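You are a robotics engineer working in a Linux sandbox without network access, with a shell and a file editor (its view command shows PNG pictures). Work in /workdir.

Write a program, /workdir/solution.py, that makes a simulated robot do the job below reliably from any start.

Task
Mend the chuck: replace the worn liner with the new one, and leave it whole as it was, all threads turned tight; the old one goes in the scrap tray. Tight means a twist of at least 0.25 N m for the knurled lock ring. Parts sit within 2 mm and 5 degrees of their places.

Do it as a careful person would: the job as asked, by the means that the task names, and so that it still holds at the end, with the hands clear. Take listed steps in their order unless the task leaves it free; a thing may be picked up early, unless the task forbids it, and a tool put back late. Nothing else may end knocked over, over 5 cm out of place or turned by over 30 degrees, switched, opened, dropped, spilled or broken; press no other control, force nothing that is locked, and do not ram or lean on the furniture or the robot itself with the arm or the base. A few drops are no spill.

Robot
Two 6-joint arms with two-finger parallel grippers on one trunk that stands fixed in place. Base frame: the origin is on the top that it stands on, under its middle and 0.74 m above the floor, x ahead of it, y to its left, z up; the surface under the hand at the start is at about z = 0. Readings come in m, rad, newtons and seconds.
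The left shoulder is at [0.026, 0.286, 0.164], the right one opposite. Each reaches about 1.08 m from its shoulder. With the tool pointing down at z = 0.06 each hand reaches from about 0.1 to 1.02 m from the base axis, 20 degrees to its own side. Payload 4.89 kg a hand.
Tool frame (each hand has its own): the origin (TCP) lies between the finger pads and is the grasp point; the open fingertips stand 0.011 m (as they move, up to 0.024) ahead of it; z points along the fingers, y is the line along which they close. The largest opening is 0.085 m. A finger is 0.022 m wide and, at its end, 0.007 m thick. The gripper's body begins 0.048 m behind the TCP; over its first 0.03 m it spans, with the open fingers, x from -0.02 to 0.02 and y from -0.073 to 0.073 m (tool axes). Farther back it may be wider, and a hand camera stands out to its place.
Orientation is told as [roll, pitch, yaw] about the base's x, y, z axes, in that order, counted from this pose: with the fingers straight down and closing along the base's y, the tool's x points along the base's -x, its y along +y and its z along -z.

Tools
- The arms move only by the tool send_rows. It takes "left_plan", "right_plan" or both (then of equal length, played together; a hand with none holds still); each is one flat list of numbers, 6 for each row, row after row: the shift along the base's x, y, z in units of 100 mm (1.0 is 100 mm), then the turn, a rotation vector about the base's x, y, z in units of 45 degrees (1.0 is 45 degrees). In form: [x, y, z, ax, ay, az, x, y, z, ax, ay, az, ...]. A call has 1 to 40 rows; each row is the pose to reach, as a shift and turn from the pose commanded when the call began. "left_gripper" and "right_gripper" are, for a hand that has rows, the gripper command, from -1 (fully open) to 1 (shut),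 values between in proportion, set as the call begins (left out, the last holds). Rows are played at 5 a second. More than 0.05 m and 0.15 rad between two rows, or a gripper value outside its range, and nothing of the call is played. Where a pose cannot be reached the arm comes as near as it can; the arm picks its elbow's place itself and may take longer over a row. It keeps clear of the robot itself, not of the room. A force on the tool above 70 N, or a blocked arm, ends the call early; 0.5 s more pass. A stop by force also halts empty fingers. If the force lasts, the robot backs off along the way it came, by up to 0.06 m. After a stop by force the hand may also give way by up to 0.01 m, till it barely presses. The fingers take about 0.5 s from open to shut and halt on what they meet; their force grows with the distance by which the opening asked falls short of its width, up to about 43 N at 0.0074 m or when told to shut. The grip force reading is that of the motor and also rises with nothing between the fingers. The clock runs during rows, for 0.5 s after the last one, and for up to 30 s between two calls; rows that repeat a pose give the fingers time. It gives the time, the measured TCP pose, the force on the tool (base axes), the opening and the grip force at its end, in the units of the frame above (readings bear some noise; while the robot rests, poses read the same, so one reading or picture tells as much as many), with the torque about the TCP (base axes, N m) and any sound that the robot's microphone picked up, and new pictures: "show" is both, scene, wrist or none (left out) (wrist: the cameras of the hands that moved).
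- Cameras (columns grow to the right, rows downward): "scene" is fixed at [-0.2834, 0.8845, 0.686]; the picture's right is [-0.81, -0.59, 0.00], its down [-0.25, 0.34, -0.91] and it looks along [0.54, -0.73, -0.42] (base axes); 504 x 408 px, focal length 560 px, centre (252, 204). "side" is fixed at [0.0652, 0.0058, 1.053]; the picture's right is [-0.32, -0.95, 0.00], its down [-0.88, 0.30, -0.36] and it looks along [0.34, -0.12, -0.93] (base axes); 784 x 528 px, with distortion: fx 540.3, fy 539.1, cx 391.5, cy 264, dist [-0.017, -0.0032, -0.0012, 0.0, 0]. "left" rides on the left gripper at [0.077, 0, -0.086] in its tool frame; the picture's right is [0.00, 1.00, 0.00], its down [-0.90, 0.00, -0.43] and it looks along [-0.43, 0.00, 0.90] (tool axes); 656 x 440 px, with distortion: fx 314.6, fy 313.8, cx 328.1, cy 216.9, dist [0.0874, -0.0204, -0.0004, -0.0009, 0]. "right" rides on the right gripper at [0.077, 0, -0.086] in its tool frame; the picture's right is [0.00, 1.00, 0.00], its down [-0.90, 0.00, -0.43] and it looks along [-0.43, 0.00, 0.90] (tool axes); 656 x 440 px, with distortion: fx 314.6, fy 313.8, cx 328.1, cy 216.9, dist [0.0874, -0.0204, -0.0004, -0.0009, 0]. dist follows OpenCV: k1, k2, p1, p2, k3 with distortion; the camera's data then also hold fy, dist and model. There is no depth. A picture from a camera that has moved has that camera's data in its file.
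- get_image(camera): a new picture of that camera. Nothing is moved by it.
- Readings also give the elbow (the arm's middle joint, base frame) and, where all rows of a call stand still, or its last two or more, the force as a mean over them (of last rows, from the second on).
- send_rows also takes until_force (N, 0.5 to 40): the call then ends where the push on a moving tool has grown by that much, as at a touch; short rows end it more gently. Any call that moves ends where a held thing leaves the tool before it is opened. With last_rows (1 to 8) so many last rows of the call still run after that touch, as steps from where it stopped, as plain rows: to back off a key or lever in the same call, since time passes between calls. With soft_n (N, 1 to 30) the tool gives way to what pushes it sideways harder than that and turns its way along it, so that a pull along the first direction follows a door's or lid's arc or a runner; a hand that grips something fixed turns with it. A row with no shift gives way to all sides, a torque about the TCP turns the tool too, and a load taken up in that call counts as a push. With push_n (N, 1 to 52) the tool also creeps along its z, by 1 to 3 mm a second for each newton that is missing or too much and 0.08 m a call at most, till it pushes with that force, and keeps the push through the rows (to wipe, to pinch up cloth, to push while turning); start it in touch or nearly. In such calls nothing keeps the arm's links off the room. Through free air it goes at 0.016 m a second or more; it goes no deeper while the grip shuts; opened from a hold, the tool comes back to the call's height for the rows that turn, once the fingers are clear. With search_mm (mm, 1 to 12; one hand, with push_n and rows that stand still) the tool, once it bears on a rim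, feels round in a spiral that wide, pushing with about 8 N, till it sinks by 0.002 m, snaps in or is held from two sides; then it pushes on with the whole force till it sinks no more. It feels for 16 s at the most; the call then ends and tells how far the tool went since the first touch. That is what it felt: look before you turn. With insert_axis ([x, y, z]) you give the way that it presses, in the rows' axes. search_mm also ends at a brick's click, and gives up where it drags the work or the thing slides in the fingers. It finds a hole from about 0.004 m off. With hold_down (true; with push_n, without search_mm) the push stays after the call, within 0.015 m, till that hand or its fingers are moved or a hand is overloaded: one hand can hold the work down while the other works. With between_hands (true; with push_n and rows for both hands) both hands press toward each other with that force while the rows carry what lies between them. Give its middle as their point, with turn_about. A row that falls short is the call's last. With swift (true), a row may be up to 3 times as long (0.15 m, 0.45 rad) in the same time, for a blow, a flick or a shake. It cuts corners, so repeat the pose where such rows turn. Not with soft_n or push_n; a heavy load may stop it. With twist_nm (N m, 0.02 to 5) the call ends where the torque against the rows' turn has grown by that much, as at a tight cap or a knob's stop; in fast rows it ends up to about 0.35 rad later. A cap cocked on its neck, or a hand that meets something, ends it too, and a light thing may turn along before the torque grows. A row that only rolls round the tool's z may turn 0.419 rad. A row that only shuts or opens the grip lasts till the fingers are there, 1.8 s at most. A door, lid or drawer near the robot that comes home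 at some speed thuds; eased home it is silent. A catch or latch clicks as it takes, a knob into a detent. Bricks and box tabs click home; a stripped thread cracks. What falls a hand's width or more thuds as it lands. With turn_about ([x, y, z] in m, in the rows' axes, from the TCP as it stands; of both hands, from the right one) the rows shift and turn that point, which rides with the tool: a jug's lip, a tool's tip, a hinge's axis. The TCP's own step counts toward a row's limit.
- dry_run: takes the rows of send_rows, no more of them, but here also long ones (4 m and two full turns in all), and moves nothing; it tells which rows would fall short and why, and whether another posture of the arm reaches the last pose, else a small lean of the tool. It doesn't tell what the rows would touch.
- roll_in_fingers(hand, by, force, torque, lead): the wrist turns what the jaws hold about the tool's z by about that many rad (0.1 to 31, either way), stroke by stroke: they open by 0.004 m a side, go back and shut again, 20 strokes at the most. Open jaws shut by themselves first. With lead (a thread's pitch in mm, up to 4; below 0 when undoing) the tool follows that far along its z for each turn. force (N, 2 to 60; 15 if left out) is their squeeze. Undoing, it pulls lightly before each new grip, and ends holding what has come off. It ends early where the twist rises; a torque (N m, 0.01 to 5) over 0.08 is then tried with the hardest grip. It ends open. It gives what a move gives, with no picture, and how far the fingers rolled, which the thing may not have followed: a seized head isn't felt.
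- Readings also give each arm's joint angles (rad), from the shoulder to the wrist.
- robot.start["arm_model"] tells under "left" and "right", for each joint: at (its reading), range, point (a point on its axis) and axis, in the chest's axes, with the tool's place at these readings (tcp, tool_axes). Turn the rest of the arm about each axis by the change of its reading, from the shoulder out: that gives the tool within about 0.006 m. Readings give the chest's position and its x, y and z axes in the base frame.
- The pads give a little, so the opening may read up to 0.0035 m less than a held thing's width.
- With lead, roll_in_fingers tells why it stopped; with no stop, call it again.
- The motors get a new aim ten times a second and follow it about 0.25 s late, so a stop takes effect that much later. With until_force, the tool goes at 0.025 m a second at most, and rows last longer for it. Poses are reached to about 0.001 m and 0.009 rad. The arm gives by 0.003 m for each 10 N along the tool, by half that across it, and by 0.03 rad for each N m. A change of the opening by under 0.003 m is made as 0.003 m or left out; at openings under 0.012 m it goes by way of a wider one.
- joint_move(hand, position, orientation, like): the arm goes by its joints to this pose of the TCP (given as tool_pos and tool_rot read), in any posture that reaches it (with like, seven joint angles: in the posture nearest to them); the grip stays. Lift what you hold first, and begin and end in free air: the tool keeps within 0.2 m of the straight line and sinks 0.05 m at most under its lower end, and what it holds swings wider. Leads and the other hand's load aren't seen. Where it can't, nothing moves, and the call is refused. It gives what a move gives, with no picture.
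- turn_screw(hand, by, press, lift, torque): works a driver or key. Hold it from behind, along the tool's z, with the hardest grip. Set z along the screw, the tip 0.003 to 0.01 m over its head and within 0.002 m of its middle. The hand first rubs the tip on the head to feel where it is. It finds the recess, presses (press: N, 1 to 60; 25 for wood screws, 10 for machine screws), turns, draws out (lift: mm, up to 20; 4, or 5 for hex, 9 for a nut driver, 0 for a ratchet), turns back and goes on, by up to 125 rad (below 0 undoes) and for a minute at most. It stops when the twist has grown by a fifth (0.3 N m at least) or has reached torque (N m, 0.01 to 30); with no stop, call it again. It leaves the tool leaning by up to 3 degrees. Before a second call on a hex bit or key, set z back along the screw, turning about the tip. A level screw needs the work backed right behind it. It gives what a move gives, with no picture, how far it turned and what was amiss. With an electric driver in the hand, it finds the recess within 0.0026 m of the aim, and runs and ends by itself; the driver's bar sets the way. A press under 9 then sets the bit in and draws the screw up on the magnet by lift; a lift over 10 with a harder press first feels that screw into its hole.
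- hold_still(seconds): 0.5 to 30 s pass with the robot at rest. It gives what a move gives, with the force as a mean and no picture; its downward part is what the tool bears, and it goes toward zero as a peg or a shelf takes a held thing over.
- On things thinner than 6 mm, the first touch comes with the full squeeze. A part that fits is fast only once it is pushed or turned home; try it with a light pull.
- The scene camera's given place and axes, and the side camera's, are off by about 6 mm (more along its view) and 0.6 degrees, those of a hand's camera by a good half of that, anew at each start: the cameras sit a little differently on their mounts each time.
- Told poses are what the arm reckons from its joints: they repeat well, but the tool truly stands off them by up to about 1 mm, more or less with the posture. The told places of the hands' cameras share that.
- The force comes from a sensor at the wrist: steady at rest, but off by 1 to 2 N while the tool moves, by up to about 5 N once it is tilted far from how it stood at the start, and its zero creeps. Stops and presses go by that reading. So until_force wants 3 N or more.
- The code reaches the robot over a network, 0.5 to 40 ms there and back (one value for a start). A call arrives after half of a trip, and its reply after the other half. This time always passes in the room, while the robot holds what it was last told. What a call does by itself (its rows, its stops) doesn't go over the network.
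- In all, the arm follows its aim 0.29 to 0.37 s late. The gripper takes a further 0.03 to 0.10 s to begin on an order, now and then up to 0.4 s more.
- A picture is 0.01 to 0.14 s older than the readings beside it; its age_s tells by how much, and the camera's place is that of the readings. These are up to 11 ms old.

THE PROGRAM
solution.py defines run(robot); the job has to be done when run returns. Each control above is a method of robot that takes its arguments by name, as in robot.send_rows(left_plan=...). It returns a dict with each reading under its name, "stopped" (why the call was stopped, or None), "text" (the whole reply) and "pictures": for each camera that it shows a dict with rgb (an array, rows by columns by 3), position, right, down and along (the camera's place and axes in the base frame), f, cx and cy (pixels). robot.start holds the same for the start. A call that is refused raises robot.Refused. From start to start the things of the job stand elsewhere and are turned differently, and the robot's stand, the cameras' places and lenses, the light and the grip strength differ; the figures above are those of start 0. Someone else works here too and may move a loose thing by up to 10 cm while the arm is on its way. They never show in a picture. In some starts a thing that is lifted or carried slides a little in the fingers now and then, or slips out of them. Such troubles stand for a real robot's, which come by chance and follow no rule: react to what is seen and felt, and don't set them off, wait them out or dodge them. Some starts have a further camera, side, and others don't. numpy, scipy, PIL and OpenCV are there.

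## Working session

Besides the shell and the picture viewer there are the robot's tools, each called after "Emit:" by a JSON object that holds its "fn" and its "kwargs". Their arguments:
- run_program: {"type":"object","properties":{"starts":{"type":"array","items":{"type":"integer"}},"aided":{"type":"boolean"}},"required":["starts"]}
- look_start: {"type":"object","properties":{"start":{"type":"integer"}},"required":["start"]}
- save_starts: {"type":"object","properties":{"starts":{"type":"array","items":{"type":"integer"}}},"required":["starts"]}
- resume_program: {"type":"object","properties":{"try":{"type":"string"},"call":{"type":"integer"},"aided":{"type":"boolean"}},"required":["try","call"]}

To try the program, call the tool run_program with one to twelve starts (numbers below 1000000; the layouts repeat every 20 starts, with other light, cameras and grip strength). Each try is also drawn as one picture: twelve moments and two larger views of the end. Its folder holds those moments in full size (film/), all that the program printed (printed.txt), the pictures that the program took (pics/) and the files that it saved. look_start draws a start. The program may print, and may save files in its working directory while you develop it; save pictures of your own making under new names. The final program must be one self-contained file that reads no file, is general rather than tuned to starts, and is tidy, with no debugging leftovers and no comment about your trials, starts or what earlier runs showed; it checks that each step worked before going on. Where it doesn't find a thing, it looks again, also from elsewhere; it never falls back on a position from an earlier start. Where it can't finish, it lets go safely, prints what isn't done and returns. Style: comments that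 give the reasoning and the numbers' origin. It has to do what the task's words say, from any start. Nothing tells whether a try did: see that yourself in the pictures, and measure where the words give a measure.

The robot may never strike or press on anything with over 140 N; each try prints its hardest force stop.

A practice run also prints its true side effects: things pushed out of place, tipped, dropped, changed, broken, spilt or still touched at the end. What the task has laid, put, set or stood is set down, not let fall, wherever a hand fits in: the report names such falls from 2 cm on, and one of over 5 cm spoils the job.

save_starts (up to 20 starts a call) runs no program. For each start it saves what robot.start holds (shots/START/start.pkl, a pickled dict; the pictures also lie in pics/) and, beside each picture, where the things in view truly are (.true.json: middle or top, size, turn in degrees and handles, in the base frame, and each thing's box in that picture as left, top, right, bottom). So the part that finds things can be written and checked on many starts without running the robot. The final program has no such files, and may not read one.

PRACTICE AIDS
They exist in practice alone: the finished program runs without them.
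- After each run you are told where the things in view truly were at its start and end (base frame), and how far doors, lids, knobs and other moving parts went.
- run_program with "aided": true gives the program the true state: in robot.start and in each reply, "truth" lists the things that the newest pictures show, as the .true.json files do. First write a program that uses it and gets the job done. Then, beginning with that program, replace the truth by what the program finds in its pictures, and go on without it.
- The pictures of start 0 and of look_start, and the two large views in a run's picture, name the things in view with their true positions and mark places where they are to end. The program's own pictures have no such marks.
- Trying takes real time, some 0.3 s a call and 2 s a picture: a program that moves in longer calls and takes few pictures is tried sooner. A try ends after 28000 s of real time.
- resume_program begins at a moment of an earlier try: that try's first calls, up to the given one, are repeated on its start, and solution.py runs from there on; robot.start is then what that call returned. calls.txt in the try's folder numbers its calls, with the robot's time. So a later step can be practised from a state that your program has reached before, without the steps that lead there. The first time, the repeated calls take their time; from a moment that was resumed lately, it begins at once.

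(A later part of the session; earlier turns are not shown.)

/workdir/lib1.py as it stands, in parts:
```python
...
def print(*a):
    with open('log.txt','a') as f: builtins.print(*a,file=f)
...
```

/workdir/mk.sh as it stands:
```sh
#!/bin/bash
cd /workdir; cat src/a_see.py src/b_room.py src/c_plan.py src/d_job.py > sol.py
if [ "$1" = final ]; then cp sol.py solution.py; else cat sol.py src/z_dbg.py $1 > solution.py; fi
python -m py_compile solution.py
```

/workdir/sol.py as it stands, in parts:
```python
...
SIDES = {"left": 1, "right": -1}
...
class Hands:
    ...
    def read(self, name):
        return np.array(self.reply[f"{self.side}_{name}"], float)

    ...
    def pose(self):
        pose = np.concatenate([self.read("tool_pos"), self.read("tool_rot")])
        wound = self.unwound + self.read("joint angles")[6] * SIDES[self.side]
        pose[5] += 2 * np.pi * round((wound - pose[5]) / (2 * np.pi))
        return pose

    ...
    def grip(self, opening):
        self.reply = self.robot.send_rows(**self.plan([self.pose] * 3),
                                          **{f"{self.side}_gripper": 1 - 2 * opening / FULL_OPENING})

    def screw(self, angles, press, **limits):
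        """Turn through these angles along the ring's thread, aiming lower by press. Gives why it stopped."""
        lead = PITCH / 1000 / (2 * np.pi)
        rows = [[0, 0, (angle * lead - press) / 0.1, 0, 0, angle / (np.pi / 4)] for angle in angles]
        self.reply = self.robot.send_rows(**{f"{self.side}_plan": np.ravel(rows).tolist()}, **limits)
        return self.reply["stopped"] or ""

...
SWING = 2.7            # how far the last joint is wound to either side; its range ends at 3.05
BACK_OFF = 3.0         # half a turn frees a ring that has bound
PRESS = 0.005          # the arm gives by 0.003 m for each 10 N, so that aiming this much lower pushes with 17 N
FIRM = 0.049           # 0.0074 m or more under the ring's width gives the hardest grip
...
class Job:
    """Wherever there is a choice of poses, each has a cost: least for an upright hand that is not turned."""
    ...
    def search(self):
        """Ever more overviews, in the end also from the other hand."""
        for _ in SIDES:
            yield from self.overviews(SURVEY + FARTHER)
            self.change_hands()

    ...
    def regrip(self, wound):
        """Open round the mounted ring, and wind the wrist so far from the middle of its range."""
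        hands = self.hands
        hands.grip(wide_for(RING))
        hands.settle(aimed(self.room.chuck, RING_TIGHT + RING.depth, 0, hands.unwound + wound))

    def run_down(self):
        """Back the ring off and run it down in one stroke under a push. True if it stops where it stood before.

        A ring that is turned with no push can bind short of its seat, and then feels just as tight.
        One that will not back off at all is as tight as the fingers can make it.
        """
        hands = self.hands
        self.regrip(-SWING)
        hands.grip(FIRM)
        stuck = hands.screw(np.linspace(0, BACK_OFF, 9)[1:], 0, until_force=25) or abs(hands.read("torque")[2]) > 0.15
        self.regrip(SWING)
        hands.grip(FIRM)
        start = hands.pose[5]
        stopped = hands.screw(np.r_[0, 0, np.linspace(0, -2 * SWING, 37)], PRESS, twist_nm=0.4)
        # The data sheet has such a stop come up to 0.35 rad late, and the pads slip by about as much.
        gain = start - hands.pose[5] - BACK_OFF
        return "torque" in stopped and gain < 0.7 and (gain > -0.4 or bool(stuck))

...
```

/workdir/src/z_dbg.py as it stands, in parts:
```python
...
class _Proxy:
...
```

```bash
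cd /workdir; grep -E "screw |rolled|< roll|run_down (T|F)|lower|< tighten" runs/072_start70/log.txt | tail -28 | cut -c1-190; echo; grep -B8 -A6 "70 N" runs/072_start71/log.txt | cut -c1-220; python an.py 072 | cut -c1-200 | head -40
```

```text
 274.9 #124        > lower [ 0.2715 -0.066   0.004 ] 0.0 0.0
 278.6 #127        < lower True 
 309.0 #155        > lower [0.3089 0.0999 0.058 ] 0.0 0.0
 314.9 #160        < lower False 
 316.3 #162        > lower [0.3089 0.0999 0.058 ] 0.0 0.0
 324.4 #169        < lower True 
 376.9 #216        > lower [0.3089 0.0999 0.071 ] 0.0 0.0
 380.5 #219        < lower True 
 414.7 #248        > lower [0.3089 0.0999 0.066 ] 0.0 0.0
 417.6 #251        < lower False 
 419.6 #253        > lower [0.3089 0.0999 0.066 ] 0.0 0.0
 423.2 #256        < lower True 
 440.2 #271      rolled 18.85 7 [0.3098, 0.1, 0.0834] [0.0, -0.007, 3.139] None
 506.6 #271    < roll  
 507.6 #273      rolled 0.96 2 [0.3092, 0.1001, 0.0836] [0.002, -0.004, -0.079] None
 532.1 #273    < roll the twist at the wrist rose to the torque asked for 
 538.5 #281  < tighten True 
 558.3 #290    screw 3.00 T -0.02 [ 0.3112  0.0997  0.0836  0.     -0.005  -0.276 ] grip 23.0 F [ 5.7 -4.1 -0.6]  
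 577.1 #296    screw -5.40 T -0.61 [ 0.3097  0.0998  0.0808 -0.003   0.004  -2.702 ] grip 38.5 F [ 1.5  0.5 -0.3] stopped in row 37 (left hand): the torque grew by the amount asked; the comm
 577.1 #296  < run_down False 
 584.6 #300    screw 3.00 T -0.35 [ 0.3088  0.1001  0.0836  0.006   0.     -0.291 ] grip 29.7 F [ 0.3  1.6 -1.7]  
 596.4 #306    screw -5.40 T -0.24 [0.3095 0.1005 0.0828 0.     0.003  2.04  ] grip 36.9 F [ 0.5  0.1 -0.3] stopped in row 6 (left hand): the torque grew by the amount asked; the commanded 
 596.4 #306  < run_down True 
 608.8 #314    rolled 0.436 2 [0.3091, 0.101, 0.0841] [0.002, -0.004, -1.0] None
 621.9 #314  < roll the twist at the wrist rose to the torque asked for 
 630.9 #320      rolled 0.0 2 [0.3085, 0.0999, 0.0829] [0.0, 0.003, 0.047] None
 642.7 #320    < roll the twist at the wrist rose to the torque asked for 
 649.1 #328  < tighten True 

 565.2 #315  > straddle Pose([0.2097 0.1001 0.0744] tilt 1.3 m 0.85)
 572.1 #318    move left [0.2092 0.0999 0.0824 0.     0.     0.    ] -> [ 0.2092  0.0998  0.0826 -0.003  -0.002   0.007 ] F [-0.1 -0.1  0.9] True  
 572.1 #318  < straddle True 
 572.1 #318  > run_down
 585.3 #324    screw 3.00 T -0.02 [ 0.2104  0.0997  0.084   0.002  -0.003  -0.445 ] grip 26.3 F [ 4.  -5.1  0.9]  
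 603.9 #330    screw -5.40 T -0.38 [ 0.2096  0.1001  0.0806 -0.002   0.     -3.06  ] grip 43.2 F [-2.1  2.5  3.1] stopped in row 39 (left hand): the torque grew by the amount asked; the commande 
 603.9 #330  < run_down False 
 603.9 #330  > run_down
 612.4 #336    screw 3.00 T -0.22 [ 0.2097  0.099   0.083   0.002  -0.004  -1.656 ] grip 37.4 F [-4.7  5.6 16.5] stopped in row 7 (left hand): the force on the tool passed its limit at 70 N (th 
 625.6 #342    screw -5.40 T -0.50 [0.2097 0.1001 0.0809 0.     0.     1.859 ] grip 26.9 F [1.7 0.7 0.7] stopped in row 6 (left hand): the torque grew by the amount asked; the commanded 
 625.6 #342  < run_down True 
 634.0 #346  > roll 3 0.75
 637.1 #350    rolled 0.07 2 [0.2098, 0.1003, 0.083] [0.0, 0.002, -0.978] None
 649.5 #350  < roll the twist at the wrist rose to the torque asked for 
 649.5 #350  > tighten
===== runs/072_start60 Done: . | calls 313 shots 79 real 1068
   240.9 #87 move left [ 0.3956 -0.2042 0.0548 0. 0. 0. ] -> [ 0.396 -0.2044 0.0548 0.002 0.004 -0.005 ] F [1.3 0.7 0.8] False stopped in row 3 (left hand): the held thing left t
   243.5 #89 < check_hold False hold [-0.0006 -0.0008 -0.0169] lean -0.007
   243.5 #89 < lay False
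   seq: <> #34 lock #67 collar <> #102 worn #136 new #170 collar #204 lock #305 worn | dry fails 0
===== runs/072_start61 Done: . | calls 312 shots 81 real 1134
   seq: <> #34 lock #67 collar #103 worn #137 new #170 collar #202 lock #304 worn | dry fails 0
===== runs/072_start62 Done: . | calls 321 shots 81 real 1116
   299.8 #131 fit [shot41] worn liner ([ 0.2934 -0.2225 0.0146] tilt 1.1 m 0.41) line 0.00 cover 0.00
   seq: <> #34 lock #67 collar <> #107 worn #139 new <> #174 collar #208 lock <> #313 worn | dry fails 0
===== runs/072_start63 Done: . | calls 317 shots 81 real 1129
   294.4 #131 fit [shot41] worn liner ([ 0.3423 -0.0698 0.0148] tilt 0.6 m 0.49) line 0.00 cover 0.00
   seq: <> #34 lock #67 collar #105 worn #139 new #171 collar #204 lock #309 worn | dry fails 0
===== runs/072_start64 Done: . | calls 380 shots 94 real 1152
   289.9 #131 fit [shot41] worn liner ([ 0.3146 -0.0681 0.0153] tilt 0.7 m 0.40) line 0.00 cover 0.00
   339.0 #196 < lies_right False
   416.1 #263 fit [shot74] lock ring ([0.3621 0.254 0.0161] tilt 0.4 m 0.03) line 0.00 cover 0.00
   416.1 #263 < still_there False
   440.1 #287 fit [shot82] lock ring ([0.3601 0.1005 0.1163] tilt 0.3 m 0.48) line 0.00 cover 0.00
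   seq: <> #34 lock #69 collar #105 worn #139 new #221 collar #253 lock #372 worn | dry fails 23
===== runs/072_start65 Done: . | calls 391 shots 91 real 1168
   307.9 #136 fit [shot41] worn liner ([ 0.1916 -0.197 0.014 ] tilt 0.8 m 0.49) line 0.00 cover 0.00
   349.1 #185 < choose None
   349.1 #185 < lay False
   370.7 #209 < lies_right False
   seq: <> #34 lock #69 collar <> #110 worn #144 new <> #236 collar <> #278 lock <> <> #383 worn | dry fails 31
===== runs/072_start66 Done: . | calls 328 shots 83 real 1156
   283.2 #131 fit [shot41] worn liner ([0.2348 0.092 0.0161] tilt 2.5 m 0.36) line 0.00 cover 0.00
   390.2 #224 fit [shot69] lock ring ([0.3612 0.1002 0.1161] tilt 0.4 m 0.47) line 0.00 cover 0.00
   391.7 #226 fit [shot70] lock ring ([0.3602 0.1001 0.1116] tilt 0.6 m 0.47) line 0.00 cover 0.00
   396.5 #231 fit [shot71] lock ring ([0.3614 0.1008 0.1005] tilt 0.8 m 0.47) line 0.00 cover 0.00
   398.3 #233 fit [shot72] lock ring ([0.3615 0.1009 0.1303] tilt 0.9 m 0.45) line 0.00 cover 0.00
   seq: <> #34 lock #69 collar #105 worn #139 new #173 collar #205 lock #320 worn | dry fails 0
===== runs/072_start67 Done: . | calls 319 shots 83 real 1199
   280.3 #130 fit [shot41] worn liner ([ 0.1653 -0.0641 0.0159] tilt 0.4 m 0.47) line 0.00 cover 0.00
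   seq: <> #34 lock #69 collar #106 worn #138 new #170 collar #202 lock #311 worn | dry fails 0
===== runs/072_start68 Done: . | calls 351 shots 89 real 1146
   365.4 #179 < lies_right False
   seq: <> #34 lock #69 collar <> #107 worn #141 new <> #206 collar #240 lock <> #343 worn | dry fails 0
===== runs/072_start69 Done: . | calls 325 shots 83 real 1090
```

```bash
cd /workdir; cat > src/x4.py <<'E'

def run(robot):
    for s in 'left','right':
        print([(x['centre'],x['yaw']) for x in robot.get_image(camera=s)['truth'] if 'ring' in x['name']])
E
./mk.sh src/x4.py; grep -E "< choose|rolled|> lift" runs/072_start70/log.txt | cut -c1-130 | sed -n '3,8p;26,50p'
```

```text
  86.9 #45        rolled -14.661 6 [0.3098, 0.0997, 0.0877] [-0.005, -0.009, 2.087] None
 153.6 #47        rolled -6.283 3 [0.3092, 0.1005, 0.0956] [-0.005, -0.005, 2.084] None
 185.4 #47      > lift lock ring Pose([0.3089 0.0999 0.0876] tilt 0.0 m 0.00)
 187.4 #50        < choose [0.3404 0.2898 0.0249 0.     0.     0.    ] 
 195.0 #54          < choose [0.3395 0.2865 0.125  0.     0.     0.    ] 
 196.7 #57        < choose [ 0.3389  0.3562  0.1242 -0.004   0.003   0.004 ] 
 285.8 #136          < choose [ 0.1684 -0.0157  0.1225  0.      0.      0.    ] 
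 289.2 #139        < choose [0.1684 0.0544 0.1227 0.001  0.003  0.004 ] 
 293.6 #143      < choose [ 0.1673 -0.0151  0.0334  0.      0.      0.    ] 
 301.8 #148      > lift new liner Pose([ 0.1673 -0.0151  0.0114] tilt 0.4 m 0.94)
 303.8 #151        < choose [0.3101 0.1004 0.0944 0.     0.     0.    ] 
 327.2 #172          < choose [0.3075 0.1    0.1835 0.     0.     0.    ] 
 329.2 #175        < choose [0.3077 0.1694 0.1836 0.003  0.002  0.    ] 
 334.1 #179          < choose [0.4589 0.3277 0.1182 0.     0.     0.    ] 
 337.3 #182        < choose [ 0.4585  0.3983  0.1183 -0.007   0.004   0.    ] 
 341.5 #186      < choose [0.46   0.3299 0.0217 0.     0.     0.    ] 
 349.2 #191      > lift collar Pose([0.46   0.3299 0.0062] tilt 1.4 m 0.87)
 355.5 #197          < choose [0.4601 0.3299 0.1177 0.     0.     0.    ] 
 357.2 #200        < choose [ 0.46    0.4007  0.1164 -0.007   0.004   0.    ] 
 361.5 #204      < choose [0.4594 0.3297 0.0209 0.     0.     0.    ] 
 369.1 #209      > lift collar Pose([0.4594 0.3297 0.0054] tilt 1.1 m 0.87)
 371.2 #212        < choose [0.3095 0.0999 0.0935 0.     0.     0.    ] 
 383.8 #222          < choose [0.3093 0.1004 0.1881 0.     0.     0.    ] 
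 385.7 #225        < choose [0.3089 0.1709 0.1884 0.     0.     0.    ] 
 390.6 #229          < choose [0.3375 0.351  0.1285 0.     0.     0.    ] 
 393.8 #232        < choose [0.3368 0.4209 0.1282 0.     0.002  0.    ] 
 398.4 #236      < choose [0.3384 0.3561 0.0229 0.     0.     0.    ] 
 407.0 #241      > lift lock ring Pose([0.3384 0.3561 0.0149] tilt 0.3 m 0.94)
 409.0 #244        < choose [0.3096 0.1    0.0903 0.     0.     0.    ] 
 426.5 #259          < choose [0.309  0.0999 0.1906 0.     0.     0.    ] 
 428.5 #262        < choose [0.3087 0.17   0.1906 0.     0.002  0.    ] 
```

Emit:
{"fn": "resume_program", "kwargs": {"try": "072_start70", "call": 258, "aided": true}}

```text
start 70: the program ran to its end; ended at 427 s after 2 calls; force stops 0; side effects: none; picture: runs/073_start70/film.png
truly, at the start (base frame, m): new liner middle [0.168, -0.015, 0.012], turned -168.0 degrees; brass collar middle [0.31, 0.1, 0.079], turned -90.0 degrees; knurled lock ring middle [0.31, 0.1, 0.075], turned -90.0 degrees; worn liner middle [0.31, 0.1, 0.07], turned -90.0 degrees; scrap tray top [0.273, -0.07, 0.004], turned -74.0 degrees; leaflet middle [0.537, 0.029, 0.133], turned -77.0 degrees; lotion bottle middle [0.62, -0.37, 0.072], turned -110.0 degrees; lotion bottle middle [0.66, -0.445, 0.072], turned -96.0 degrees; lotion bottle middle [0.59, -0.5, 0.072], turned -82.0 degrees; scrap tray middle [0.273, -0.07, 0.018], turned -74.0 degrees
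truly, at the end (base frame, m): new liner middle [0.31, 0.1, 0.07], turned -168.0 degrees; brass collar middle [0.31, 0.1, 0.079], turned -90.0 degrees; knurled lock ring middle [0.31, 0.1, 0.081], turned -9.0 degrees; worn liner middle [0.272, -0.066, 0.016], turned -90.0 degrees; scrap tray top [0.273, -0.07, 0.004], turned -74.0 degrees; scrap tray middle [0.273, -0.07, 0.018], turned -74.0 degrees; leaflet middle [0.537, 0.029, 0.133], turned -77.0 degrees; lotion bottle middle [0.59, -0.5, 0.072], turned -82.0 degrees; lotion bottle middle [0.62, -0.37, 0.072], turned -110.0 degrees; lotion bottle middle [0.66, -0.445, 0.072], turned -96.0 degrees
[([0.31, 0.1, 0.081], -9.0)]
[([0.31, 0.1, 0.081], -9.0)]
```

Emit:
{"fn": "resume_program", "kwargs": {"try": "072_start70", "call": 299, "aided": true}}

```text
start 70: the program ran to its end; ended at 582 s after 2 calls; force stops 0; side effects: ck ring is still touched; picture: runs/074_start70/film.png
truly, at the start (base frame, m): new liner middle [0.168, -0.015, 0.012], turned -168.0 degrees; brass collar middle [0.31, 0.1, 0.079], turned -90.0 degrees; knurled lock ring middle [0.31, 0.1, 0.075], turned -90.0 degrees; worn liner middle [0.31, 0.1, 0.07], turned -90.0 degrees; scrap tray top [0.273, -0.07, 0.004], turned -74.0 degrees; leaflet middle [0.537, 0.029, 0.133], turned -77.0 degrees; lotion bottle middle [0.62, -0.37, 0.072], turned -110.0 degrees; lotion bottle middle [0.66, -0.445, 0.072], turned -96.0 degrees; lotion bottle middle [0.59, -0.5, 0.072], turned -82.0 degrees; scrap tray middle [0.273, -0.07, 0.018], turned -74.0 degrees
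truly, at the end (base frame, m): new liner middle [0.31, 0.1, 0.07], turned -169.0 degrees; brass collar middle [0.31, 0.1, 0.078], turned -90.0 degrees; knurled lock ring middle [0.31, 0.1, 0.075], turned 177.0 degrees; worn liner middle [0.272, -0.066, 0.016], turned -90.0 degrees; scrap tray top [0.273, -0.07, 0.004], turned -74.0 degrees; scrap tray middle [0.273, -0.07, 0.018], turned -74.0 degrees; leaflet middle [0.537, 0.029, 0.133], turned -77.0 degrees; lotion bottle middle [0.59, -0.5, 0.072], turned -82.0 degrees; lotion bottle middle [0.62, -0.37, 0.072], turned -110.0 degrees; lotion bottle middle [0.66, -0.445, 0.072], turned -96.0 degrees
[([0.31, 0.1, 0.075], 177.0)]
[([0.31, 0.1, 0.075], 177.0)]
```

```bash
cd /workdir; python - <<'E'
import glob,re
for r in sorted(glob.glob('runs/072*')+glob.glob('runs/066*')+glob.glob('runs/065*')):
    out=[];b=None
    for l in open(r+'/log.txt'):
        m=re.search(r'screw (\S+) T (\S+) \[(.*?)\] grip (\S+)',l)
        if m:
            y=float(m[3].split()[5])
            if float(m[1])>0: b=y; out.append('B%s'%m[2])
            else: out.append('gain %.2f |'%(b+2.4-y-3))
    print(r[5:],*out)
E
cat > src/x4.py <<'E'

def run(robot):
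    j=Job(_Proxy(robot)); h=j.hands; r=j.room
    h.side=min(SIDES,key=lambda s:robot.start[s+'_tool_pos'][2])
    r.chuck=np.round(h.pose[:3]*[1,1,0],2)
    def yaw():
        return [x['yaw'] for x in robot.get_image(camera=h.side)['truth'] if 'ring' in x['name']]
    print(yaw(),h.read('grasp_force'))
    for k in range(5):
        if k: j.regrip(-SWING); h.grip(FIRM)
        a=h.pose[5]
        s=h.screw(np.linspace(0,BACK_OFF,25)[1:],0,until_force=25)
        print('went %.2f'%(h.pose[5]-a),'T',h.read('torque')[2],h.read('contact_force'),h.read('grasp_force'),yaw(),s[:80])
        j.regrip(SWING); h.grip(FIRM); a=h.pose[5]
        s=h.screw(np.r_[0, 0, np.linspace(0, -2 * SWING, 37)], PRESS, twist_nm=0.4)
        print('    fwd %.2f'%(a-h.pose[5]),'T',h.read('torque')[2],yaw(),s[:70])
E
./mk.sh src/x4.py
```

```text
065_start21
065_start24
065_start26
065_start28
065_start29
065_start31
066_start21 B-0.09 gain -0.73 | B0.01 gain 1.57 | B0.00 gain 0.03 |
066_start24 B-0.01 gain 1.49 | B0.02 gain -0.02 |
066_start25 B0.01 gain 1.54 | B0.01 gain 0.18 |
066_start26 B-0.03 gain 1.94 | B-0.25 gain -3.38 |
066_start28 B-0.04 gain 1.82 | B0.04 gain -0.19 |
066_start29
066_start31 B-0.06 gain 2.11 | B-0.04 gain 0.01 |
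066_start39 B-0.03 gain 0.52 | B-0.03 gain 0.05 |
072_start60 B-0.04 gain 1.76 | B0.00 gain -0.15 |
072_start61 B-0.03 gain 2.40 | B-0.62 gain -1.69 |
072_start62 B-0.06 gain 1.39 | B0.01 gain -0.11 |
072_start63 B-0.06 gain 2.04 | B0.39 gain -3.39 |
072_start64 B-0.05 gain 1.63 | B-0.06 gain 0.05 |
072_start65 B-0.02 gain 2.15 | B-0.03 gain -0.35 |
072_start66 B-0.03 gain 1.58 | B-0.24 gain -2.59 |
072_start67 B-0.06 gain 2.39 | B0.04 gain 0.34 |
072_start68 B-0.03 gain 2.10 | B-0.01 gain 0.37 |
072_start69 B-0.04 gain 1.19 | B-0.19 gain -2.62 |
072_start70 B-0.02 gain 1.83 | B-0.35 gain -2.93 |
072_start71 B-0.02 gain 2.01 | B-0.22 gain -4.12 |
```

Emit:
{"fn": "resume_program", "kwargs": {"try": "072_start71", "call": 335, "aided": true}}

```text
start 71: the program ran to its end; ended at 752 s after 63 calls; force stops 0; side effects: ck ring is still touched; picture: runs/075_start71/film.png
truly, at the start (base frame, m): new liner middle [0.177, 0.261, 0.012], turned -139.0 degrees; brass collar middle [0.21, 0.1, 0.079], turned -90.0 degrees; knurled lock ring middle [0.21, 0.1, 0.075], turned -90.0 degrees; worn liner middle [0.21, 0.1, 0.07], turned -90.0 degrees; scrap tray top [0.131, -0.096, 0.004], turned -101.0 degrees; leaflet middle [0.4, -0.012, 0.133], turned -94.0 degrees; scrap tray middle [0.131, -0.096, 0.018], turned -101.0 degrees
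truly, at the end (base frame, m): new liner middle [0.21, 0.1, 0.069], turned -119.0 degrees; brass collar middle [0.21, 0.1, 0.078], turned -90.0 degrees; knurled lock ring middle [0.21, 0.1, 0.075], turned 94.0 degrees; worn liner middle [0.131, -0.095, 0.016], turned -90.0 degrees; scrap tray top [0.131, -0.096, 0.004], turned -101.0 degrees; leaflet middle [0.4, -0.012, 0.133], turned -94.0 degrees; scrap tray middle [0.131, -0.096, 0.018], turned -101.0 degrees; lotion bottle middle [0.49, -0.5, 0.072], turned -82.0 degrees; lotion bottle middle [0.56, -0.445, 0.072], turned -96.0 degrees; lotion bottle middle [0.52, -0.37, 0.072], turned -110.0 degrees
[95.0] 34.0
went 2.98 T -0.6 [1.  3.9 5.9] 36.8 [95.0] 
    fwd 0.09 T -0.27 [90.0] stopped in row 6 (left hand): the torque grew by the amount asked; the
went 3.00 T -0.01 [-3.6 -1.   1.3] 25.5 [-100.0] 
    fwd 2.91 T -0.2 [98.0] stopped in row 25 (left hand): the torque grew by the amount asked; th
went 2.99 T 0.02 [-3.3  6.4  4.1] 42.6 [-91.0] 
    fwd 3.24 T -0.53 [91.0] stopped in row 27 (left hand): the torque grew by the amount asked; th
went 3.00 T -0.03 [-0.1  5.   2.6] 25.5 [-100.0] 
    fwd 2.93 T -0.24 [93.0] stopped in row 25 (left hand): the torque grew by the amount asked; th
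went 3.00 T -0.03 [-3.2 -2.1  0.5] 25.4 [-100.0] 
    fwd 2.93 T -0.12 [94.0] stopped in row 25 (left hand): the torque grew by the amount asked; th
```

Emit:
{"fn": "resume_program", "kwargs": {"try": "066_start26", "call": 613, "aided": true}}

```text
start 26: the program ran to its end; ended at 1100 s after 59 calls; force stops 0; side effects: ck ring is still touched; picture: runs/076_start26/film.png
truly, at the start (base frame, m): new liner middle [0.399, 0.313, 0.012], turned -147.0 degrees; brass collar middle [0.36, 0.1, 0.079], turned -90.0 degrees; knurled lock ring middle [0.36, 0.1, 0.075], turned -90.0 degrees; worn liner middle [0.36, 0.1, 0.07], turned -90.0 degrees; scrap tray top [0.235, 0.092, 0.004], turned -83.0 degrees; leaflet middle [0.576, 0.032, 0.133], turned -87.0 degrees; scrap tray middle [0.235, 0.092, 0.018], turned -83.0 degrees
truly, at the end (base frame, m): new liner middle [0.36, 0.1, 0.07], turned 145.0 degrees; brass collar middle [0.36, 0.099, 0.078], turned -102.0 degrees; knurled lock ring middle [0.36, 0.1, 0.075], turned 108.0 degrees; worn liner middle [0.234, 0.092, 0.016], turned -90.0 degrees; scrap tray top [0.235, 0.092, 0.004], turned -83.0 degrees; scrap tray middle [0.235, 0.092, 0.018], turned -83.0 degrees; leaflet middle [0.576, 0.032, 0.133], turned -87.0 degrees; lotion bottle middle [0.64, -0.5, 0.072], turned -82.0 degrees; lotion bottle middle [0.67, -0.37, 0.072], turned -110.0 degrees
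[98.0] 25.5
went 3.01 T -0.29 [ 1.7 -1.4  0.4] 37.9 [99.0] 
    fwd 0.28 T -0.21 [97.0] stopped in row 7 (left hand): the torque grew by the amount asked; the
went 3.01 T -0.06 [0.6 0.5 0.2] 26.2 [-90.0] 
    fwd 2.91 T -0.28 [99.0] stopped in row 25 (left hand): the torque grew by the amount asked; th
went 3.01 T -0.03 [-0.2  0.7  0.4] 25.7 [-88.0] 
    fwd 2.95 T -0.33 [107.0] stopped in row 25 (left hand): the torque grew by the amount asked; th
went 3.00 T -0.02 [-2.9 -0.5  3.6] 32.3 [-81.0] 
    fwd 3.30 T -0.61 [102.0] stopped in row 26 (left hand): the torque grew by the amount asked; th
went 3.00 T -0.05 [ 0.2 -1.5 -0.7] 26.0 [-87.0] 
    fwd 2.95 T -0.26 [108.0] stopped in row 25 (left hand): the torque grew by the amount asked; th
```

```bash
cd /workdir; python - <<'E'
p='src/d_job.py'; s=open(p).read()
old='''        stuck = hands.screw(np.linspace(0, BACK_OFF, 9)[1:], 0, until_force=25) or abs(hands.read("torque")[2]) > 0.15
'''
new='''        # Slowly, since pads that slip fast over the knurl of a tight ring jolt the arm.
        jolted = bool(hands.screw(np.linspace(0, BACK_OFF, 25)[1:], 0, until_force=25))
        stuck = jolted or abs(hands.read("torque")[2]) > 0.15   # a loose ring takes less than half of that
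'''
print(s.count(old), s.count('bool(stuck)'))
s=s.replace(old,new).replace('(gain > -0.4 or bool(stuck))','(gain > -0.4 or stuck)')
open(p,'w').write(s)
E
./mk.sh final; awk 'length>120{print FILENAME": "FNR": "length}' solution.py; cmp sol.py solution.py && echo clean; grep -n -E "open\(|pickle|imwrite|truth|DEBUG" solution.py; sed -n '/    def run_down/,/    def stack_is_whole/p' solution.py; python an.py 072 | cut -c1-200 | sed -n '40,70p'
```

```text
1 1
clean
    def run_down(self):
        """Back the ring off and run it down in one stroke under a push. True if it stops where it stood before.

        A ring that is turned with no push can bind short of its seat, and then feels just as tight.
        One that will not back off at all is as tight as the fingers can make it.
        """
        hands = self.hands
        self.regrip(-SWING)
        hands.grip(FIRM)
        # Slowly, since pads that slip fast over the knurl of a tight ring jolt the arm.
        jolted = bool(hands.screw(np.linspace(0, BACK_OFF, 25)[1:], 0, until_force=25))
        stuck = jolted or abs(hands.read("torque")[2]) > 0.15   # a loose ring takes less than half of that
        self.regrip(SWING)
        hands.grip(FIRM)
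        start = hands.pose[5]
        stopped = hands.screw(np.r_[0, 0, np.linspace(0, -2 * SWING, 37)], PRESS, twist_nm=0.4)
        # The data sheet has such a stop come up to 0.35 rad late, and the pads slip by about as much.
        gain = start - hands.pose[5] - BACK_OFF
        return "torque" in stopped and gain < 0.7 and (gain > -0.4 or stuck)

    def stack_is_whole(self):
===== runs/072_start69 Done: . | calls 325 shots 83 real 1090
   305.5 #132 fit [shot41] worn liner ([ 0.4199 -0.1229 0.0165] tilt 1.1 m 0.46) line 0.00 cover 0.00
   seq: <> #34 lock #66 collar <> #106 worn #140 new <> #176 collar #207 lock <> #317 worn | dry fails 0
===== runs/072_start70 Done: . | calls 340 shots 88 real 1093
   192.4 #51 move left [0.3404 0.2898 0.1265 0. 0. 0. ] -> [ 0.3399 0.2863 0.1259 -0.003 0.002 0.038 ] F [-0.3 0. 0.1] False stopped in row 19 (left hand): the held thing left th
   195.0 #53 < check_hold False hold [-0.0004 0.0002 -0.0097] lean -0.007
   195.0 #53 < lay False
   350.7 #192 move left [ 0.4594 0.3298 0.0517 0. -0.005 0. ] -> [ 0.4595 0.3299 0.0471 0.002 -0.007 0. ] F [ 0.1 -0.1 -0.5] False stopped in row 1 (left hand): the held thing le
   353.1 #194 < check_hold False hold [ 0.0005 0. -0.0155] lean -0.019
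   353.1 #194 < lift False
   seq: <> #34 lock #65 collar #103 worn #135 new #177 collar #227 lock #332 worn | dry fails 0
===== runs/072_start71 Done: . | calls 375 shots 89 real 1153
   293.9 #133 fit [shot41] worn liner ([ 0.1303 -0.0952 0.0157] tilt 0.5 m 0.43) line 0.00 cover 0.00
   342.0 #201 < lies_right False
   seq: <> #34 lock #69 collar #107 worn #141 new #228 collar #262 lock #367 worn | dry fails 27
```

```bash
cd /workdir; for n in 64 65 68; do echo == $n; grep -n -E "> bring|< lies_right False|< choose None|< lay False|< lower|> lift|< check_hold (False|True).* lean -?(0\.[1-9]|[1-9])|> lies_right new" runs/072_start$n/log.txt | awk '/new liner on the/{f=1} /collar on the/{f=0} f' | cut -c1-150 | head -24; done
```

```text
== 64
230: 297.0 #139  > bring new liner on the chuck
243: 305.6 #147    > lies_right new liner Pose([0.2075 0.2486 0.0107] tilt 0.3 m 0.94) on the chuck
244: 305.6 #147    < lies_right False 
277: 317.1 #176      > lift new liner Pose([0.2075 0.2486 0.0107] tilt 0.3 m 0.94)
281: 319.1 #178        < check_hold True hold [-0.0018  0.001  -0.021 ] lean -0.315
290: 323.4 #181        < check_hold True hold [-0.002   0.0006 -0.0209] lean -0.315
294: 325.7 #183        < check_hold True hold [-0.0017  0.0008 -0.0212] lean -0.310
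299: 331.4 #188          < check_hold True hold [-0.0027  0.0007 -0.0191] lean -0.308
300: 331.4 #188        < lower True 
316: 339.0 #196    > lies_right new liner Pose([0.4657 0.3053 0.0114] tilt 0.6 m 0.96) on the chuck
317: 339.0 #196    < lies_right False 
328: 349.2 #203      > lift new liner Pose([0.4657 0.3053 0.0114] tilt 0.6 m 0.96)
353: 360.5 #213        < lower True 
370: 368.0 #221    > lies_right new liner Pose([0.3597 0.1009 0.07  ] tilt 4.9 m 0.73) on the chuck
== 65
229: 315.2 #144  > bring new liner on the chuck
244: 334.7 #154    > lies_right new liner Pose([-0.0037  0.1935  0.011 ] tilt 0.8 m 0.92) on the chuck
245: 334.7 #154    < lies_right False 
278: 347.0 #183      > lift new liner Pose([-0.0037  0.1935  0.011 ] tilt 0.8 m 0.92)
282: 349.1 #185        < check_hold True hold [ 0.0005  0.0002 -0.0228] lean 0.311
288: 349.1 #185        < choose None 
289: 349.1 #185      < lay False 
303: 354.8 #196        < check_hold True hold [ 0.0007 -0.0003 -0.0228] lean 0.308
307: 357.0 #198        < check_hold True hold [ 0.0007 -0.0001 -0.0228] lean 0.307
312: 360.6 #201          < check_hold True hold [ 0.0009 -0.0006 -0.0221] lean 0.302
313: 360.6 #201        < lower True 
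329: 370.7 #209    > lies_right new liner Pose([0.3258 0.3591 0.0109] tilt 1.2 m 0.94) on the chuck
330: 370.7 #209    < lies_right False 
341: 381.4 #216      > lift new liner Pose([0.3258 0.3591 0.0109] tilt 1.2 m 0.94)
364: 396.4 #228        < lower True 
381: 404.0 #236    > lies_right new liner Pose([ 0.2102 -0.0002  0.0701] tilt 3.8 m 0.70) on the chuck
== 68
228: 313.8 #141  > bring new liner on the chuck
242: 332.1 #150    > lies_right new liner Pose([0.2288 0.1485 0.0107] tilt 1.2 m 0.95) on the chuck
243: 332.1 #150    < lies_right False 
254: 342.9 #157      > lift new liner Pose([0.2288 0.1485 0.0107] tilt 1.2 m 0.95)
276: 355.6 #169          < check_hold True hold [-0.0002  0.0003 -0.0205] lean 0.213
278: 358.3 #171        < lower True 
295: 365.4 #179    > lies_right new liner Pose([0.3124 0.0508 0.0728] tilt 15.7 m 0.87) on the chuck
296: 365.4 #179    < lies_right False 
307: 375.0 #186      > lift new liner Pose([0.3124 0.0508 0.0728] tilt 15.7 m 0.87)
330: 386.8 #198        < lower True 
347: 394.4 #206    > lies_right new liner Pose([0.3085 0.0513 0.0713] tilt 4.9 m 0.74) on the chuck
```

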